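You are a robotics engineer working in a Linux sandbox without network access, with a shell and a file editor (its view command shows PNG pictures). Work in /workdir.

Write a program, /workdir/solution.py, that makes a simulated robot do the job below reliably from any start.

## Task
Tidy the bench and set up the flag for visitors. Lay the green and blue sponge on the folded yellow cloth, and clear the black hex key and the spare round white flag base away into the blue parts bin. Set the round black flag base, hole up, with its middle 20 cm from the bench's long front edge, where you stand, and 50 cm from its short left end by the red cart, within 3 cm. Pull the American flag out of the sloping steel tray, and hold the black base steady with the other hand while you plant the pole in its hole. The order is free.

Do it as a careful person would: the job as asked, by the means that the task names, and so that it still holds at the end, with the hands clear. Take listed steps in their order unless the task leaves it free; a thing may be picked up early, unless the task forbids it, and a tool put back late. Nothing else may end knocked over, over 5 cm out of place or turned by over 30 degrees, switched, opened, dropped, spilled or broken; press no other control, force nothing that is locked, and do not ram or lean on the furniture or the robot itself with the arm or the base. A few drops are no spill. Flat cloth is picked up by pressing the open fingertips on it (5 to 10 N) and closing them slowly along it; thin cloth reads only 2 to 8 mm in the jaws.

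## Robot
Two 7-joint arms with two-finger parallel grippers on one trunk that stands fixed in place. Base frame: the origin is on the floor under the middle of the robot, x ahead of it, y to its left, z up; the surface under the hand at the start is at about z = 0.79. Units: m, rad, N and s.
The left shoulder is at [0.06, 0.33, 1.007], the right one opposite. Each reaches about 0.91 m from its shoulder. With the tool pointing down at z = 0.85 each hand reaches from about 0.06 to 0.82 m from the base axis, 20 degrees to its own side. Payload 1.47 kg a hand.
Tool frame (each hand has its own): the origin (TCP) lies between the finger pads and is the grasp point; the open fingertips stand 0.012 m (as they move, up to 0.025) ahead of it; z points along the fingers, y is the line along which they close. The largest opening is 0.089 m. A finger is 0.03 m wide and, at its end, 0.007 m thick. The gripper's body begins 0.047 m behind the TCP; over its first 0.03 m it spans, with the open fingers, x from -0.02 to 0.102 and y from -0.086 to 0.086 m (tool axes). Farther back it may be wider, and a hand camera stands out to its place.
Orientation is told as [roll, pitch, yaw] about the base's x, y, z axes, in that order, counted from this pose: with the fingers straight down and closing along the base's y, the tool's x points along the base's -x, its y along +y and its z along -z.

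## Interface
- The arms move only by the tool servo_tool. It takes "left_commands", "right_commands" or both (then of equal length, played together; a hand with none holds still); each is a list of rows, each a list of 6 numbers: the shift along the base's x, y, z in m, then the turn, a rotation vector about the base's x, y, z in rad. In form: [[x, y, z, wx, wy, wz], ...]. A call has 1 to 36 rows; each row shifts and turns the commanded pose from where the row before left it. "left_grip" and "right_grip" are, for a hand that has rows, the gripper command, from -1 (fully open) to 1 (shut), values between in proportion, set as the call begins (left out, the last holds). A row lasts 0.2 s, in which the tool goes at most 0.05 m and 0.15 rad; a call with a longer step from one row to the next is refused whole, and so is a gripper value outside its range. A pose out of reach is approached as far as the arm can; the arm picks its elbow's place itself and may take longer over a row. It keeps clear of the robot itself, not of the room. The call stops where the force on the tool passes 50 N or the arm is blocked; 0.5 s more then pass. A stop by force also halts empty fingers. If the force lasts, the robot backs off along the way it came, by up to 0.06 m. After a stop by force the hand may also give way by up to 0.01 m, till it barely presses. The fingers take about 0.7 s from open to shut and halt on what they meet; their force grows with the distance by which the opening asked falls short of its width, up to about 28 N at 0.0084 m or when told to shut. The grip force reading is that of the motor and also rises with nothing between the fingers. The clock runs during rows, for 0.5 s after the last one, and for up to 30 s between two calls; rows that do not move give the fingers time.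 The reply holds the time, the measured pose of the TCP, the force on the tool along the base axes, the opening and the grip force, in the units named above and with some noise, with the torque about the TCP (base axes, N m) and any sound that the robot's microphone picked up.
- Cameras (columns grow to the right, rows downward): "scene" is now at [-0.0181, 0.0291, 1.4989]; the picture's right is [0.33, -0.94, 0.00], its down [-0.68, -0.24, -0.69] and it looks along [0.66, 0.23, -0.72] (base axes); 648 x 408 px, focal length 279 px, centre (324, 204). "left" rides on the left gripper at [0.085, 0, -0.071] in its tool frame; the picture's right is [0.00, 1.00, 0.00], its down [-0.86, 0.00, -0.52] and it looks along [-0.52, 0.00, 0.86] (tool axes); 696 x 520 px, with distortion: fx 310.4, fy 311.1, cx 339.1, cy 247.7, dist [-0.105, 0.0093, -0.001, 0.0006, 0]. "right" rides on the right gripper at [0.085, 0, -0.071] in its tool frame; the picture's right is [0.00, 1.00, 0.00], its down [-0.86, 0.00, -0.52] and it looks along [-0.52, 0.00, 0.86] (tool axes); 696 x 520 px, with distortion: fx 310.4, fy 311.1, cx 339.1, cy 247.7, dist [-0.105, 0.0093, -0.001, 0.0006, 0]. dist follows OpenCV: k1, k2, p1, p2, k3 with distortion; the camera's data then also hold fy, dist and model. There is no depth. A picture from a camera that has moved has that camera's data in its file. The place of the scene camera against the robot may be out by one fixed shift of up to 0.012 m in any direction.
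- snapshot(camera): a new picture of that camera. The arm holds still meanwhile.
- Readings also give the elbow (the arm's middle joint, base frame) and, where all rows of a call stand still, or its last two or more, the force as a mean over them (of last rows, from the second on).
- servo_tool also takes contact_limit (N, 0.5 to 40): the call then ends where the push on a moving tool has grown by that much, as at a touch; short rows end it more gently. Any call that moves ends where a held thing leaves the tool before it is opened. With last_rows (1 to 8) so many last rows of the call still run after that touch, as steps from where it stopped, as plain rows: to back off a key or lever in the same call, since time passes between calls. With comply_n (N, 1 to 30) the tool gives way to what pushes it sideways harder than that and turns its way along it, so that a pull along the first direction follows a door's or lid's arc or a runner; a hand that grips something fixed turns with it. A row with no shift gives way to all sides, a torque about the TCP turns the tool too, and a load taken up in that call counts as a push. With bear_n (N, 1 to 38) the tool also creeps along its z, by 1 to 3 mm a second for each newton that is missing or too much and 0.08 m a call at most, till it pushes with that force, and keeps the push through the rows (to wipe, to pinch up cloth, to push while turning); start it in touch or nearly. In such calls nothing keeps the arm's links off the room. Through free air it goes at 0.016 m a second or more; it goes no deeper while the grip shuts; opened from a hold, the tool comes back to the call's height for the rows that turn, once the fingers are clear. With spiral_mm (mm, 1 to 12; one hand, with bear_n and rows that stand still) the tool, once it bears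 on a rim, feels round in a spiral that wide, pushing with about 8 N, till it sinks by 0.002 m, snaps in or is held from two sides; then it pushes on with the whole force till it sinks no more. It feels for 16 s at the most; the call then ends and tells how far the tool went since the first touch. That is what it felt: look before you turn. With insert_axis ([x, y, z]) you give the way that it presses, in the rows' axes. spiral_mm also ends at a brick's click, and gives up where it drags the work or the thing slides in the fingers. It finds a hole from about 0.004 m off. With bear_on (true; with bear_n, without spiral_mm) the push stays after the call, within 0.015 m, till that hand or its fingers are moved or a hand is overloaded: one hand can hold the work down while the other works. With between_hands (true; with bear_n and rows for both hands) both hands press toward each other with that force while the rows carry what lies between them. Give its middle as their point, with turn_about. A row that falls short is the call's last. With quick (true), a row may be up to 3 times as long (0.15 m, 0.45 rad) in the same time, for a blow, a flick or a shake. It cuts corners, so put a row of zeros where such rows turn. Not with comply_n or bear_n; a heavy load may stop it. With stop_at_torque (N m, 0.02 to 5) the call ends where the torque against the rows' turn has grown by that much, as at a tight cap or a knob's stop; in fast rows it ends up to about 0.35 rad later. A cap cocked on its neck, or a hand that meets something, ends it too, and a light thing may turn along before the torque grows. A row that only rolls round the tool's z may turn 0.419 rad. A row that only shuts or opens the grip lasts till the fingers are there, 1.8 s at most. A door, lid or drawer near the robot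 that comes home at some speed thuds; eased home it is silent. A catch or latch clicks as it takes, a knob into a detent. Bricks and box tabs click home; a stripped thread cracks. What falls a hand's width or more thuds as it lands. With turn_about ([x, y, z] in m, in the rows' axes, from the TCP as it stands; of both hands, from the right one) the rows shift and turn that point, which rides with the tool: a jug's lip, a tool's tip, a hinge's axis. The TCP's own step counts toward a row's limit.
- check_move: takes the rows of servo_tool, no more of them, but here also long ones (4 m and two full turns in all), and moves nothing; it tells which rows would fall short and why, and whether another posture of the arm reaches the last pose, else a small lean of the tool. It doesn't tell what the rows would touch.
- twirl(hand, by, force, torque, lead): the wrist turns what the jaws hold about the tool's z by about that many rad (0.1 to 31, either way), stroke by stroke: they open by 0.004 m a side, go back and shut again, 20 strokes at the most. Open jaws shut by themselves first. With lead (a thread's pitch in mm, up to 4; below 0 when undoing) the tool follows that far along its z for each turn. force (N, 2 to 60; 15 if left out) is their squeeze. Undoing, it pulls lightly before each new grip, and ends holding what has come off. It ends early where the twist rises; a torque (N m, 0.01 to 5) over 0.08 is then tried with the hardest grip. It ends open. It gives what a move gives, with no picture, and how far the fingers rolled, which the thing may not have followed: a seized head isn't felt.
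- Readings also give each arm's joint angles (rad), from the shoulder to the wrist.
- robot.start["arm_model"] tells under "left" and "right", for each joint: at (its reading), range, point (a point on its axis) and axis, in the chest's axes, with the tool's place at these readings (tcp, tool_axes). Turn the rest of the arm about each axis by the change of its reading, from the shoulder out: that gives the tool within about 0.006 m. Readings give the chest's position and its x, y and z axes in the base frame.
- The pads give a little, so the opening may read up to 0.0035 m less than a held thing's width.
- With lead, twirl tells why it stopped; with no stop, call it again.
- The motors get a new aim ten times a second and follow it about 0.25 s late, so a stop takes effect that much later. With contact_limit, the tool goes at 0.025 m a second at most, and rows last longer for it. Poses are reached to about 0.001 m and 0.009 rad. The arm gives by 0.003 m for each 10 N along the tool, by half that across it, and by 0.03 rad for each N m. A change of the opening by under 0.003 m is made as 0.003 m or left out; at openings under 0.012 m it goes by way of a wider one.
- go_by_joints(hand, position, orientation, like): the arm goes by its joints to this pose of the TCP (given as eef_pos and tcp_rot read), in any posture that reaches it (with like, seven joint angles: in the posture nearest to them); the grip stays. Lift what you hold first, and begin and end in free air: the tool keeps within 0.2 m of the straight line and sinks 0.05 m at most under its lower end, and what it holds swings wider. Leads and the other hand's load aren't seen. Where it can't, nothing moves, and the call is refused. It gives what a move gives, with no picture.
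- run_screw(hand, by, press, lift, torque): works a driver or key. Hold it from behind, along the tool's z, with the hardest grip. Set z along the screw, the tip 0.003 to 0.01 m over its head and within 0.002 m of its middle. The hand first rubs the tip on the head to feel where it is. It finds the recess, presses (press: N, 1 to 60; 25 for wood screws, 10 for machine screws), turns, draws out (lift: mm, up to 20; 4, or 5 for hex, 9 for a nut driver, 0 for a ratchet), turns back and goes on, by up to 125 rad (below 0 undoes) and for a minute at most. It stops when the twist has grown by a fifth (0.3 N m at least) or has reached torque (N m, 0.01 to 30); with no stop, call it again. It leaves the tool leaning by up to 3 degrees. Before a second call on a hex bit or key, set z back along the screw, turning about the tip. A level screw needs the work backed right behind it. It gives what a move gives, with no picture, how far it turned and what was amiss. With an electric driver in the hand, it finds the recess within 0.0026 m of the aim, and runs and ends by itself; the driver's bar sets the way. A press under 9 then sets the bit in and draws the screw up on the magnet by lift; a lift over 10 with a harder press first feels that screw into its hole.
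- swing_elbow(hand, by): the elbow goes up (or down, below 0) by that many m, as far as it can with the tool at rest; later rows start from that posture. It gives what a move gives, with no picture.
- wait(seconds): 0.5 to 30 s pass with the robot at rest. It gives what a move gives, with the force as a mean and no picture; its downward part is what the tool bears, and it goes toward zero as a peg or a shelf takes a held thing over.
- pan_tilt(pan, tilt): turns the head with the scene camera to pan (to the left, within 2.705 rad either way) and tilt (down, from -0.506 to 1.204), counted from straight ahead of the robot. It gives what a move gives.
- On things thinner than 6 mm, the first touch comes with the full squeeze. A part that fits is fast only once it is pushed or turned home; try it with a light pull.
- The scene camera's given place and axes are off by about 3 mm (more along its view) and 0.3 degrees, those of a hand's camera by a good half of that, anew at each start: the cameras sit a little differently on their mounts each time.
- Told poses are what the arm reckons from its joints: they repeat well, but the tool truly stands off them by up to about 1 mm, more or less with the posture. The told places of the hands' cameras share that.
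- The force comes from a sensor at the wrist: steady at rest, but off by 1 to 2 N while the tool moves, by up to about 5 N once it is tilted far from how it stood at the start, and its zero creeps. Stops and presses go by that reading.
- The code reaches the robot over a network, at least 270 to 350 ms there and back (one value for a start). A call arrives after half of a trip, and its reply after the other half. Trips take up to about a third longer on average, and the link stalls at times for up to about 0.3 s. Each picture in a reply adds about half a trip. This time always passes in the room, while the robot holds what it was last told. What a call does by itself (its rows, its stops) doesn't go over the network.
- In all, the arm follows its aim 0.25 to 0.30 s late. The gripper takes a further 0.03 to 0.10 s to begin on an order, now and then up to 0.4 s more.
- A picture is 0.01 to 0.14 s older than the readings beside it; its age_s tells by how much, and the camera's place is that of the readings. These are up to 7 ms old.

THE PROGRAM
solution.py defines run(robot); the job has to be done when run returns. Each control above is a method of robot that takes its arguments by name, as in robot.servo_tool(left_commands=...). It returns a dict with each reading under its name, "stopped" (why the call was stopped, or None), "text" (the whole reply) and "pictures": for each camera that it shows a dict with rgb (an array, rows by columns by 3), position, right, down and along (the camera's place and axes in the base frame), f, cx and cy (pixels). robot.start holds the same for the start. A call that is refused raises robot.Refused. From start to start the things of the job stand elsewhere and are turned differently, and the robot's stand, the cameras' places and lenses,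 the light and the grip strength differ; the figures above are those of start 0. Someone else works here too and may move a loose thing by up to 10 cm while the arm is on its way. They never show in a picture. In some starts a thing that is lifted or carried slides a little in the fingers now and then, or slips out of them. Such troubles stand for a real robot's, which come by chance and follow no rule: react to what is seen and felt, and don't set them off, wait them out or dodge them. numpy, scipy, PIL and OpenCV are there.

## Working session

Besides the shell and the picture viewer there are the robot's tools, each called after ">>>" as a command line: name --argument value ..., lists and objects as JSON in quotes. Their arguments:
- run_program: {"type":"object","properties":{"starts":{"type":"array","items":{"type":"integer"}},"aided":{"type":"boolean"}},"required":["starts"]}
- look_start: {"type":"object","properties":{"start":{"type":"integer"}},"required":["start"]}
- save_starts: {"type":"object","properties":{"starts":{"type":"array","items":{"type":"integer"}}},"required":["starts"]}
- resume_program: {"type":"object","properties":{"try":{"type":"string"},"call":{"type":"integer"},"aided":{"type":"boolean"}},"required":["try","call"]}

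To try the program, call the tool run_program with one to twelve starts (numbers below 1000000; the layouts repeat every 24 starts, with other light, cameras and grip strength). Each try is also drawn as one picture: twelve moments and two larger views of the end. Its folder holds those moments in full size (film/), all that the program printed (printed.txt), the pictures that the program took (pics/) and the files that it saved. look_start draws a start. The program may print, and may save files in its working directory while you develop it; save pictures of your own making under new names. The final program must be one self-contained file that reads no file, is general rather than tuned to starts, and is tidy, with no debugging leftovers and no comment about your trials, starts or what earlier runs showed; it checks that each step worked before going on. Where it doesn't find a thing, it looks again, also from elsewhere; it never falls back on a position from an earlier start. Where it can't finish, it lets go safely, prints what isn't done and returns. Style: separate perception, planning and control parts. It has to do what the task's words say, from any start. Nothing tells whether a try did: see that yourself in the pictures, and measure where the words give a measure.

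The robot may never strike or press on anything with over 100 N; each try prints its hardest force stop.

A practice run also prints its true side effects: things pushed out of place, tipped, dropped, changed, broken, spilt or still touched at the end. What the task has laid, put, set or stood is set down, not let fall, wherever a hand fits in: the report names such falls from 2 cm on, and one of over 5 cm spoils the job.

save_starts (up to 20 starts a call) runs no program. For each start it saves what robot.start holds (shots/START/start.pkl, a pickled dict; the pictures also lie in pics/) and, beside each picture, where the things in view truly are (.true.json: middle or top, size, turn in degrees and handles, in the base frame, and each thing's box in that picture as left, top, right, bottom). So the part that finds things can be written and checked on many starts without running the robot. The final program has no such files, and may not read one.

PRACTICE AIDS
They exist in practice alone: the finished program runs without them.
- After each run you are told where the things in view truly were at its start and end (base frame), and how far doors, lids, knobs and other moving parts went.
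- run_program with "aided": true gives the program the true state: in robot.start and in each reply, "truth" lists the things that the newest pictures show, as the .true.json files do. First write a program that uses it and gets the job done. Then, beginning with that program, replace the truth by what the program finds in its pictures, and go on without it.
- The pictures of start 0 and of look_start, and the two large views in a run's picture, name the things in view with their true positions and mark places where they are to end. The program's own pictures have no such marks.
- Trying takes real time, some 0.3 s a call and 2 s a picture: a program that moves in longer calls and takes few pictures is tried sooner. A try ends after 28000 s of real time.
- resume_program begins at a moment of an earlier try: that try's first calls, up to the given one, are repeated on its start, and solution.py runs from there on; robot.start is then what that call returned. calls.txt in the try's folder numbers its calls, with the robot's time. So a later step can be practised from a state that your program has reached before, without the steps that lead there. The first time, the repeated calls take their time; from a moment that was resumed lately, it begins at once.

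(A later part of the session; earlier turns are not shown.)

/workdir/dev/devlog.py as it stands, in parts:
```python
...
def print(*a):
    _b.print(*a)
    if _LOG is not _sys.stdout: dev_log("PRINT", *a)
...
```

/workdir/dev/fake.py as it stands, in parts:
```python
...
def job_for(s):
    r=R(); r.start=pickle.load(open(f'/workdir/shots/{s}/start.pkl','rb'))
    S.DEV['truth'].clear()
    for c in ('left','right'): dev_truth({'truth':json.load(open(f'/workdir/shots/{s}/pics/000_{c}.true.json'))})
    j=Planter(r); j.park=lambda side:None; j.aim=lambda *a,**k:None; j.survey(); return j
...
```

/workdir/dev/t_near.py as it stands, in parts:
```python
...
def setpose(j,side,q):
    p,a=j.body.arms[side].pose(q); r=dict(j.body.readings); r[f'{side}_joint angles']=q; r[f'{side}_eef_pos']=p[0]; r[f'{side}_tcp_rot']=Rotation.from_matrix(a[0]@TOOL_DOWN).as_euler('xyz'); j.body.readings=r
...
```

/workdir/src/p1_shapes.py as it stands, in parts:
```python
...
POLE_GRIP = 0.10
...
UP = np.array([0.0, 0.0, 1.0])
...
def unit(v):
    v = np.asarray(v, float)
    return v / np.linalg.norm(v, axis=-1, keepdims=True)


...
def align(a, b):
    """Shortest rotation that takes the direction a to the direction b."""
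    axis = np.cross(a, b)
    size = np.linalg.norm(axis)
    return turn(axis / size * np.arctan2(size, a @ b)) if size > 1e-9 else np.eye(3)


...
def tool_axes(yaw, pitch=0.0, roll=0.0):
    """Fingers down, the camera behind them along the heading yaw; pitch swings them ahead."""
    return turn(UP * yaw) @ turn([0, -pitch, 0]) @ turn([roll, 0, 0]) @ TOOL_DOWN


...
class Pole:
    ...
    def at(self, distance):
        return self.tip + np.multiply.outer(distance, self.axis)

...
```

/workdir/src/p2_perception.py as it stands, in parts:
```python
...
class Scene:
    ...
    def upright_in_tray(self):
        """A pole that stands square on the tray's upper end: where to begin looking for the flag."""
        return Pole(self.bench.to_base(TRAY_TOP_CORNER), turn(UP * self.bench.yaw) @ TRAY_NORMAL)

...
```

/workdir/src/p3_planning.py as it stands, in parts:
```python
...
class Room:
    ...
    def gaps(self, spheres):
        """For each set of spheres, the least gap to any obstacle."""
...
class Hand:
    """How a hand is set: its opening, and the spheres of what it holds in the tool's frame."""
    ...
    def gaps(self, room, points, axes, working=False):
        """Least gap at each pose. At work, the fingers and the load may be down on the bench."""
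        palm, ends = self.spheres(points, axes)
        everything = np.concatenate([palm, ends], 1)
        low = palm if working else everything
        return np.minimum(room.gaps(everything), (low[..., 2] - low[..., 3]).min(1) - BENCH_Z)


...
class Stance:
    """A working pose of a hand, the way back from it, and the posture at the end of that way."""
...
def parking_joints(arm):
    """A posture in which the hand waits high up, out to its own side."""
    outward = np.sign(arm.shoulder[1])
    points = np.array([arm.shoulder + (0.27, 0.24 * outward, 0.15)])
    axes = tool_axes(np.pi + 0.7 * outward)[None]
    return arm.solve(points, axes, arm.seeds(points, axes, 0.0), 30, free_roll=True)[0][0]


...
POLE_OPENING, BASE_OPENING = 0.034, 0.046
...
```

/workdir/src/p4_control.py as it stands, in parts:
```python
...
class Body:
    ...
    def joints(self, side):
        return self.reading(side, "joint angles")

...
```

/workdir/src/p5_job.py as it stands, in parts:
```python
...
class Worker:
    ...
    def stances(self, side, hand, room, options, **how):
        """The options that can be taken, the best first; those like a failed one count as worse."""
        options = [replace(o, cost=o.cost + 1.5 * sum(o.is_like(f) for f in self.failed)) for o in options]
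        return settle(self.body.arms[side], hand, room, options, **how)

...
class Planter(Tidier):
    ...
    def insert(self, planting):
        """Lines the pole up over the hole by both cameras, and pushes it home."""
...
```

```bash
cd /workdir; cat > dev/t_near2.py <<'E'
import sys; sys.path.insert(0,'/workdir/dev')
from t_near import *
S.dev_log=lambda *a:None
for s in map(int,sys.argv[1:]):
    j=job_for(s); sc=j.scene; arm=j.body.arms['left']; setpose(j,'right',parking_joints(j.body.arms['right']))
    pole=sc.upright_in_tray(); pole.tip=pole.tip+(-0.013,-0.01,0.003); pole.axis=unit(pole.axis)
    opts=[]
    for bearing, slant, (distance, cost) in itertools.product(np.arange(-30, 61, 15), (48, 56), ((POLE_GRIP, 0.0), (POLE_GRIP + 0.012, 0.3))):
        axes = align(UP, pole.axis) @ tool_axes(np.radians(bearing), np.radians(slant))
        opts.append(Stance(pole.at(distance) - 0.011 * axes[:, 2], axes, -0.07 * unit(axes[:, 2] * (1, 1, 0.5)), 0.0,(bearing,slant,distance)))
    room=j.room('left',('flag',)); seen=set(); print('==',s)
    for g in j.stances('left',Hand(POLE_OPENING),room,opts,thorough=True):
        k=(g.target,g.joints[6]>0)
        if k in seen or g.target[2]>0.105 and s!=3: continue
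        seen.add(k); print(g.target,f'{g.cost:.2f}',g.working_joints.round(2),Hand(POLE_OPENING).gaps(room,g.point[None],g.axes[None]).round(3))
E
python3 dev/t_near2.py 3 2 | sed 's/np.int64//'
```

```text
== 3
((45), 48, 0.112) 0.07 [ 0.42  0.6  -0.1   1.15 -0.54  1.02 -1.73] [0.033]
((45), 48, 0.1) 0.07 [ 0.42  0.6  -0.11  1.17 -0.55  1.   -1.71] [0.033]
((30), 48, 0.112) 0.08 [ 0.39  0.45 -0.12  1.44 -0.52  0.68 -1.92] [0.028]
((30), 48, 0.1) 0.08 [ 0.4   0.46 -0.13  1.45 -0.53  0.66 -1.89] [0.031]
((45), 56, 0.112) 0.08 [ 0.48  0.57 -0.15  1.24 -0.72  0.97 -1.58] [0.033]
((45), 56, 0.1) 0.08 [ 0.49  0.58 -0.15  1.25 -0.72  0.96 -1.56] [0.033]
((15), 48, 0.112) 0.08 [ 0.33  0.38 -0.12  1.62 -0.37  0.39 -2.24] [0.028]
((15), 48, 0.1) 0.09 [ 0.35  0.39 -0.14  1.63 -0.38  0.36 -2.22] [0.028]
((30), 56, 0.112) 0.09 [ 0.46  0.43 -0.19  1.52 -0.76  0.61 -1.68] [0.028]
((30), 56, 0.1) 0.10 [ 0.47  0.44 -0.21  1.53 -0.77  0.59 -1.66] [0.031]
((-15), 56, 0.112) 0.10 [ 0.26  0.36 -0.    1.69  1.35  0.14  2.01] [0.026]
((-15), 56, 0.1) 0.11 [0.22 0.38 0.06 1.68 1.41 0.11 1.94] [0.029]
((15), 56, 0.1) 0.11 [ 0.03  0.39  0.23  1.66 -1.06  0.35 -1.67] [0.029]
((15), 56, 0.112) 0.12 [ 0.    0.38  0.26  1.65 -1.02  0.36 -1.71] [0.029]
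((-15), 48, 0.1) 0.12 [ 0.4   0.39 -0.22  1.67  1.02  0.3   2.37] [0.027]
((-30), 48, 0.112) 0.13 [-0.1   0.4   0.29  1.62  0.99  0.44  2.07] [0.022]
((-15), 48, 0.112) 0.13 [ 0.42  0.37 -0.25  1.66  0.99  0.33  2.4 ] [0.027]
((-30), 56, 0.1) 0.13 [ 0.32  0.39 -0.2   1.67  1.59  0.5   1.64] [0.024]
((-30), 56, 0.112) 0.13 [ 0.33  0.38 -0.22  1.66  1.55  0.51  1.68] [0.023]
((-30), 48, 0.1) 0.13 [-0.11  0.41  0.31  1.64  1.01  0.41  2.04] [0.025]
((0), 48, 0.1) 0.15 [-0.17  0.4   0.41  1.72 -0.44  0.2  -2.5 ] [0.028]
((0), 48, 0.112) 0.15 [-0.2   0.39  0.43  1.71 -0.41  0.22 -2.53] [0.025]
((0), 56, 0.112) 0.91 [ 0.04  0.36  0.12  1.78 -0.65  0.   -2.22] [0.025]
((0), 56, 0.1) 1.00 [ 0.1   0.38  0.05  1.79 -0.68 -0.02 -2.18] [0.028]
((60), 56, 0.1) 1.23 [ 0.49  0.89 -0.12  0.7  -0.65  1.4  -1.55] [0.036]
((60), 56, 0.112) 1.57 [ 0.48  0.9  -0.12  0.65 -0.65  1.42 -1.57] [0.039]
((0), 56, 0.1) 2.22 [ 0.63  0.41 -0.37  1.77  0.75 -0.01  2.88] [0.028]
== 2
((30), 48, 0.1) 0.06 [-0.22  0.06 -0.01  2.05 -0.11  0.3  -2.65] [0.031]
((60), 48, 0.1) 0.07 [-0.06  0.18 -0.05  1.76 -0.58  0.81 -1.83] [0.036]
((45), 48, 0.1) 0.07 [-0.14  0.1  -0.04  1.93 -0.47  0.52 -2.12] [0.033]
((60), 56, 0.1) 0.07 [-0.03  0.16 -0.06  1.83 -0.81  0.77 -1.62] [0.036]
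((30), 56, 0.1) 0.07 [-0.22  0.05 -0.05  2.14 -0.53  0.1  -2.27] [0.031]
((45), 56, 0.1) 0.08 [-0.14  0.08 -0.05  2.   -0.81  0.43 -1.81] [0.033]
((-30), 48, 0.1) 0.09 [-0.55  0.24  0.06  1.78  1.12  1.01  1.64] [0.025]
((-30), 56, 0.1) 0.09 [-0.55  0.23  0.04  1.86  1.33  1.01  1.47] [0.024]
((-15), 48, 0.1) 0.09 [-0.45  0.14  0.05  1.91  1.12  0.74  1.85] [0.027]
((0), 48, 0.1) 0.09 [-0.35  0.08  0.06  2.    1.    0.47  2.18] [0.028]
((-15), 56, 0.1) 0.09 [-0.43  0.12  0.03  1.99  1.39  0.7   1.62] [0.029]
((0), 56, 0.1) 0.10 [-0.31  0.06  0.04  2.05  1.37  0.37  1.85] [0.028]
((15), 56, 0.1) 0.40 [-0.23  0.06  0.08  2.11  0.99  0.07  2.42] [0.029]
((15), 48, 0.1) 0.41 [-0.27  0.06  0.05  2.07  0.58  0.27  2.78] [0.028]
((15), 56, 0.1) 0.84 [ 1.55 -0.27 -1.82  2.17 -0.55 -0.01 -2.6 ] [0.029]
((15), 48, 0.1) 0.89 [ 1.52 -0.32 -1.74  2.09 -0.34  0.23 -2.82] [0.028]
```

```bash
cd /workdir; for f in runs/0{19,2[012]}_*/log.txt; do echo "== $f"; grep -A14 -E "PLAN key (left|right)" $f | grep -E "PLAN key (left|right)|grip': 1.0|lost|PRINT" | sed -E 's/ x \[.*//; s/ t [0-9.]+ cpu.*//' | cut -c1-150; done; sed -n '/\[ 23\]/,/\[ 31\]/p' runs/022_start3/log.txt | cut -c1-220
```

```text
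== runs/019_start0/log.txt
[ 22] PLAN key left  cost 0.35 [0.6354 0.1295 0.8181] z [ 0.02  0.17 -0.98]
[ 31]    servo l {'left_grip': 1.0} p [0.6393 0.1254 0.8217] w 0.0 gf 22.2 F [-0.7  0.7  7.1]
[ 34] PLAN key left  cost 0.36 [0.629  0.1252 0.8181] z [-0.04 -0.17 -0.98]
[ 44]    servo l {'left_grip': 1.0} p [0.6279 0.1322 0.8175] w 0.0065 gf 26.9 F [-0.6  0.4  2.2]
[ 53] PLAN key left  cost 0.33 [0.6036 0.1018 0.8181] z [-0.17 -0.04 -0.98]
[ 63] PLAN key left  cost 0.37 [0.703  0.0879 0.8181] z [ 0.16  0.06 -0.98]
[ 72]    servo l {'left_grip': 1.0} p [0.7017 0.0856 0.8179] w 0.0057 gf 27.1 F [-0.7  0.2  3. ]
== runs/019_start10/log.txt
[ 21] PLAN key left  cost 0.36 [0.6217 0.0678 0.8181] z [ 0.   -0.17 -0.98]
[ 30]    servo l {'left_grip': 1.0} p [0.6225 0.0701 0.818 ] w 0.0057 gf 26.8 F [0.4 0.1 2.9]
== runs/019_start11/log.txt
[ 22] PLAN key right  cost 0.65 [0.6492 0.0192 0.8181] z [-0.08  0.15 -0.98]
[ 32] PLAN key right  cost 0.79 [0.6807 0.0601 0.8195] z [-0.02  0.34 -0.94]
[ 41]    servo r {'right_grip': 1.0} p [0.6803 0.06   0.8187] w 0.0063 gf 24.7 F [ 0.3 -0.4  2.6]
== runs/019_start7/log.txt
[ 21] PLAN key left  cost 0.35 [0.4201 0.3126 0.8181] z [-0.02  0.17 -0.98]
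[ 30]    servo l {'left_grip': 1.0} p [0.4163 0.3091 0.8183] w 0.0052 gf 26.6 F [-0.7  0.1  5.9]
== runs/019_start8/log.txt
== runs/019_start9/log.txt
[ 47] PLAN key left relay cost 0.03 [0.3841 0.2415 0.8159] z [ 0.  0. -1.]
[ 57]    servo l {'left_grip': 1.0} p [0.3906 0.2436 0.8171] w 0.0043 gf 26.4 F [-1.9  0.3  7.7]
[ 58] PRINT With the hex key: the left hand lost what it held.
[ 64] PLAN key left relay cost 0.03 [0.3942 0.2415 0.8159] z [ 0.  0. -1.]
[ 73]    servo l {'left_grip': 1.0} p [0.3881 0.2383 0.8149] w 0.0059 gf 27.2 F [ 0.1 -0.1  2.4]
[ 83] PLAN key right relay cost 0.02 [0.4916 0.0116 0.8159] z [ 0.  0. -1.]
[ 95]    servo r {'right_grip': 1.0} p [0.4913 0.0197 0.8154] w 0.0065 gf 27.4 F [-0.4 -0.4  2.5]
[105] PLAN key right relay cost 0.02 [0.4921 0.0141 0.8159] z [ 0.  0. -1.]
[114]    servo r {'right_grip': 1.0} p [0.4923 0.0141 0.8154] w 0.0065 gf 26.7 F [-0.1  0.   2.1]
[124] PLAN key right relay cost 0.02 [0.4916 0.0136 0.8159] z [ 0.  0. -1.]
[133]    servo r {'right_grip': 1.0} p [0.4927 0.0139 0.8153] w 0.0065 gf 27.5 F [-0.2  0.   2. ]
[143] PLAN key right relay cost 0.02 [0.4932 0.0151 0.8159] z [ 0.  0. -1.]
[152]    servo r {'right_grip': 1.0} p [0.493  0.0143 0.8154] w 0.0065 gf 27.4 F [-0.2 -0.2  3. ]
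[162] PLAN key right relay cost 0.02 [0.4915 0.0146 0.8159] z [ 0.  0. -1.]
[171]    servo r {'right_grip': 1.0} p [0.4919 0.0144 0.8151] w 0.0065 gf 27.3 F [ 0.7 -0.3  2.3]
[181] PLAN key right relay cost 0.02 [0.4921 0.0141 0.8159] z [ 0.  0. -1.]
[190]    servo r {'right_grip': 1.0} p [0.4921 0.0136 0.8153] w 0.0065 gf 27.5 F [ 0.9 -0.2  2.9]
== runs/020_start2/log.txt
== runs/021_start2/log.txt
== runs/022_start10/log.txt
[ 21] PLAN key left  cost 0.03 [0.6217 0.0684 0.8159] z [ 0.  0. -1.]
[ 30]    servo l {'left_grip': 1.0} p [0.6235 0.0679 0.819 ] w 0.0 gf 21.6 F [-0.5  0.7  7.6]
[ 33] PLAN key left  cost 0.02 [0.6387 0.0684 0.8159] z [ 0.  0. -1.]
[ 42]    servo l {'left_grip': 1.0} p [0.641  0.0674 0.8148] w 0.0063 gf 27.4 F [-0.2  0.3  2.3]
== runs/022_start11/log.txt
[ 22] PLAN key right  cost 0.36 [0.6495 0.0186 0.8159] z [ 0.  0. -1.]
[ 33]    servo r {'right_grip': 1.0} p [0.6521 0.0146 0.8153] w 0.0063 gf 23.6 F [-0.2 -0.3  2.5]
== runs/022_start3/log.txt
[ 21] PLAN key right  cost 0.12 [0.4514 0.119  0.8159] z [ 0.  0. -1.]
[ 30]    servo r {'right_grip': 1.0} p [0.4512 0.1138 0.8151] w 0.0053 gf 18.0 F [-0.4 -0.9  4.1]
[ 31] PRINT With the hex key: the right hand lost what it held.
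[ 35] PLAN key right  cost 0.14 [0.4514 0.1124 0.8159] z [ 0.  0. -1.]
[ 44]    servo r {'right_grip': 1.0} p [0.4489 0.1106 0.8152] w 0.0053 gf 18.5 F [-0.7 -0.9  4.1]
[ 45] PRINT With the hex key: the right hand lost what it held.
[ 49] PLAN key left  cost 0.48 [0.4492 0.1119 0.8197] z [-0.37 -0.   -0.93]
[ 60]    servo l {'left_grip': 1.0} p [0.4537 0.1085 0.8184] w 0.0059 gf 18.9 F [ 1.1 -0.8  0.5]
== runs/022_start4/log.txt
[ 28] PLAN key left  cost 0.03 [0.6433 0.4059 0.8159] z [ 0.  0. -1.]
[ 37]    servo l {'left_grip': 1.0} p [0.6431 0.4054 0.8152] w 0.0064 gf 27.2 F [-0.6 -0.3  2.9]
[ 43] PLAN key left  cost 1.26 [0.5291 0.3838 0.8197] z [-0.12 -0.35 -0.93]
[ 52]    servo l {'left_grip': 1.0} p [0.5297 0.3832 0.8189] w 0.0059 gf 27.2 F [ 0.2 -0.3  2.6]
== runs/022_start8/log.txt
[ 29] PLAN key left  cost 1.55 [0.7021 0.1571 0.8201] z [ 0.51 -0.15 -0.85]
[ 39] PLAN key right  cost 0.53 [0.6344 0.1316 0.8197] z [ 0.37 -0.07 -0.93]
[ 50]    servo r {'right_grip': 1.0} p [0.6335 0.1319 0.8182] w 0.0061 gf 26.6 F [-0.3 -0.8  1.3]
== runs/022_start9/log.txt
[ 21] PLAN key right  cost 0.09 [0.3841 0.2415 0.8159] z [ 0.  0. -1.]
[ 32]    servo r {'right_grip': 1.0} p [0.3875 0.2445 0.8151] w 0.0065 gf 26.9 F [-0.7 -0.1  2.5]
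[ 23]    go_by r  p [0.4513 0.1187 0.9261] w 0.0257 gf 0.1 F [-0.5  0.1  0.3] t 68.5 cpu 11  
[ 24]    snap right
[ 24] seen key [0.4429 0.1133 0.79  ] yaw 2 q 1.00 1 err [-2.4 -1.2] tyaw 1.0 tilt 0
[ 25]    servo r  p [0.451  0.1144 0.9255] w 0.0257 gf 0.1 F [-0.5  0.3  0. ] t 70.3 cpu 11  
[ 26]    servo r {'contact_limit': 4} p [0.4512 0.1138 0.8202] w 0.0257 gf 0.1 F [-0.3  0.3  0.1] t 76.6 cpu 11  
[ 27]    snap right
[ 27] rate key 1.0
[ 28]    servo r {'contact_limit': 3} p [0.4513 0.1142 0.8142] w 0.0257 gf 0.6 F [-0.3  0.2  0.2] t 80.1 cpu 12 STOP stopped in row 10 (right hand): the force on the tool changed by as much as was asked; the commanded po
[ 29]    servo r  p [0.4514 0.1143 0.8142] w 0.0257 gf 0.2 F [-0.5 -0.2  2.2] t 81.2 cpu 12  
[ 30]    servo r {'right_grip': 1.0} p [0.4512 0.1138 0.8151] w 0.0053 gf 18.0 F [-0.4 -0.9  4.1] t 83.2 cpu 12  
[ 31]    servo r  p [0.4507 0.1133 0.8249] w 0.0 gf 16.2 F [-0.4  0.2  0.1] t 84.8 cpu 12 STOP stopped in row 4 (right hand): the held thing left the tool; the commanded pose is now the measured one 
```

```bash
cd /workdir; for f in runs/0{19,2[012]}_*/log.txt; do echo "== $f"; grep -E "tap|depth|pole held" $f | sed -E 's/\] centre.*truth/ T/' | cut -c1-150 | head -12; done | head -110
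```

```text
== runs/019_start0/log.txt
[139] pole held [0.5145 0.0297 0.8825] [-0.0077 -0.0105  0.9999 T ([0.51, 0.031, 1.021], 1) [0.508, 0.03, 0.797]
[144] pole held [0.4289 0.0439 0.8767] [-0.008  -0.0118  0.9999 T ([0.426, 0.045, 1.02], 1) [0.511, 0.025, 0.797]
[148] pole held [0.5137 0.0231 0.8342] [ 0.0061 -0.0105  0.9999 T ([0.511, 0.025, 0.978], 0) [0.51, 0.025, 0.797]
[150] tap [ -0.8373   0.6073 -11.6896]
[151] depth 0.02816380218745851 True
== runs/019_start10/log.txt
[116] pole held [ 0.6109 -0.0676  0.8824] [ 0.0199 -0.009   0.9998 T ([0.613, -0.066, 1.02], 1) [0.611, -0.066, 0.797]
[121] pole held [ 0.5243 -0.066   0.8837] [ 0.0199 -0.0096  0.9998 T ([0.527, -0.065, 1.02], 1) [0.61, -0.066, 0.797]
[125] pole held [ 0.6102 -0.0671  0.8335] [ 0.0015 -0.0012  1.     T ([0.61, -0.065, 0.969], 0) [0.61, -0.066, 0.797]
[127] tap [  0.1628  -0.0994 -12.2774]
[128] depth 0.02047843799938287 True
== runs/019_start11/log.txt
[119] pole held [ 0.454  -0.0159  0.8822] [ 0.0105 -0.0032  0.9999 T ([0.459, -0.018, 1.018], 1) [0.459, -0.014, 0.797]
[124] pole held [0.3764 0.0131 0.8821] [ 0.0105 -0.0032  0.9999 T ([0.381, 0.011, 1.018], 1) [0.457, -0.014, 0.797]
[128] pole held [ 0.4532 -0.0117  0.8334] [-0.0177  0.0059  0.9998 T ([0.456, -0.014, 0.969], 0) [0.457, -0.014, 0.797]
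[130] tap [  0.0361   0.2038 -12.8037]
[131] depth 0.020803708136980292 True
== runs/019_start7/log.txt
[ 96] pole held [0.5174 0.0428 0.8823] [-0.0051 -0.0029  1.     T ([0.516, 0.041, 1.019], 0) [0.514, 0.041, 0.797]
[101] pole held [0.434  0.0604 0.8758] [-0.0051 -0.0029  1.     T ([0.433, 0.059, 1.018], 0) [0.517, 0.038, 0.797]
[105] pole held [0.5147 0.0403 0.8323] [ 0.007  -0.0067  1.     T ([0.515, 0.039, 0.974], 0) [0.517, 0.038, 0.797]
[107] tap [  0.3176  -0.1223 -11.3203]
[108] depth 0.026697351732825392 True
== runs/019_start8/log.txt
[ 86] pole held [ 0.5055 -0.0693  0.8817] [ 0.0032 -0.0003  1.     T ([0.506, -0.071, 1.019], 0) [0.506, -0.068, 0.797]
[ 91] pole held [ 0.428  -0.0373  0.8813] [ 0.0032 -0.0003  1.     T ([0.43, -0.039, 1.02], 0) [0.507, -0.069, 0.797]
[ 95] pole held [ 0.5063 -0.0669  0.8325] [ 0.0062 -0.0081  0.9999 T ([0.507, -0.069, 0.971], 0) [0.507, -0.069, 0.797]
[ 97] tap [ 0.3621 -0.2476 -0.6525]
[100] tap [-0.5324  0.4718 -6.3525]
[101] depth 0.02259909268434146 True
== runs/019_start9/log.txt
== runs/020_start2/log.txt
== runs/021_start2/log.txt
== runs/022_start10/log.txt
[123] pole held [ 0.6151 -0.0735  0.8823] [ 0.0287 -0.0054  0.9996 T ([0.618, -0.072, 1.02], 1) [0.615, -0.072, 0.797]
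[128] pole held [ 0.5281 -0.0721  0.8828] [ 0.0287 -0.0061  0.9996 T ([0.532, -0.07, 1.02], 1) [0.616, -0.072, 0.797]
[132] pole held [ 0.6164 -0.0745  0.8327] [-0.006  -0.0025  1.     T ([0.616, -0.072, 0.97], 0) [0.616, -0.072, 0.797]
[134] tap [ 0.245  -1.1937  1.8543]
[137] tap [ 0.3758 -0.0821 -4.2216]
[138] depth 0.02387586124146801 True
== runs/022_start11/log.txt
[127] pole held [ 0.4546 -0.0148  0.8824] [0.0099 0.0008 1.     T ([0.458, -0.016, 1.018], 1) [0.46, -0.014, 0.797]
[132] pole held [0.3769 0.0136 0.884 ] [ 0.0114 -0.0011  0.9999 T ([0.382, 0.012, 1.019], 1) [0.459, -0.016, 0.797]
[136] pole held [ 0.456  -0.015   0.8333] [-0.0007  0.0026  1.     T ([0.458, -0.016, 0.968], 1) [0.459, -0.016, 0.797]
[138] tap [-0.1468  0.4737  3.5678]
[141] tap [ 0.2532 -0.6263  4.6678]
[144] tap [0.1065 0.1809 3.4498]
[147] tap [-0.9472 -1.1943  4.579 ]
[150] tap [-0.7402  1.0404 -1.5521]
[151] depth 0.024121032868271164 True
== runs/022_start3/log.txt
[129] pole held [ 0.4572 -0.0465  0.9446] [ 0.6775 -0.2369  0.6964 T ([0.509, -0.066, 0.992], 47) [0.517, -0.067, 0.797]
[134] pole held [ 0.3392 -0.0039  0.9068] [ 0.6788 -0.2374  0.6949 T ([0.429, -0.037, 0.993], 47) [0.517, -0.07, 0.798]
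[138] pole held [ 0.5067 -0.0576  0.833 ] [ 0.0289 -0.0213  0.9994 T ([0.512, -0.062, 0.961], 1) [0.517, -0.07, 0.798]
[140] tap [ -0.4853   0.4297 -12.5077]
[141] depth 0.012829131552819728 True
[145] pole held [ 0.4243 -0.0348  0.8236] [0.0041 0.0065 1.     T ([0.426, -0.036, 0.993], 0) [0.517, -0.071, 0.798]
== runs/022_start4/log.txt
[117] pole held [0.5597 0.1817 0.882 ] [-0.      0.0006  1.     T ([0.563, 0.179, 1.021], 1) [0.567, 0.178, 0.797]
[122] pole held [0.509  0.2496 0.8876] [0.001  0.0015 1.     T ([0.513, 0.247, 1.021], 1) [0.564, 0.18, 0.797]
[126] pole held [0.5605 0.1804 0.833 ] [ 0.0061 -0.0285  0.9996 T ([0.564, 0.177, 0.966], 1) [0.564, 0.18, 0.797]
[128] tap [ -0.0926   1.0208 -12.1106]
[129] depth 0.017900459196092178 True
== runs/022_start8/log.txt
[116] pole held [ 0.5119 -0.073   0.8825] [-0.003   0.0069  1.     T ([0.511, -0.074, 1.02], 0) [0.511, -0.071, 0.797]
[121] pole held [ 0.4337 -0.0418  0.881 ] [-0.0034  0.0056  1.     T ([0.433, -0.043, 1.019], 0) [0.51, -0.071, 0.797]
[125] pole held [ 0.5095 -0.0693  0.8321] [-0.0027 -0.0095  1.     T ([0.509, -0.072, 0.97], 0) [0.51, -0.071, 0.797]
[127] tap [  0.0289   0.4876 -12.0593]
[128] depth 0.023479460665577156 True
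== runs/022_start9/log.txt
[100] pole held [ 0.466  -0.0163  0.8817] [ 0.0008 -0.017   0.9999 T ([0.465, -0.017, 1.019], 0) [0.463, -0.019, 0.797]
[105] pole held [0.384  0.0114 0.8797] [ 0.0024 -0.0183  0.9998 T ([0.384, 0.01, 1.02], 0) [0.462, -0.018, 0.797]
[109] pole held [ 0.4641 -0.018   0.8328] [ 0.0045 -0.0026  1.     T ([0.463, -0.017, 0.973], 1) [0.462, -0.018, 0.797]
[111] tap [  0.1285  -0.161  -11.5583]
[112] depth 0.02515825499406854 True
```

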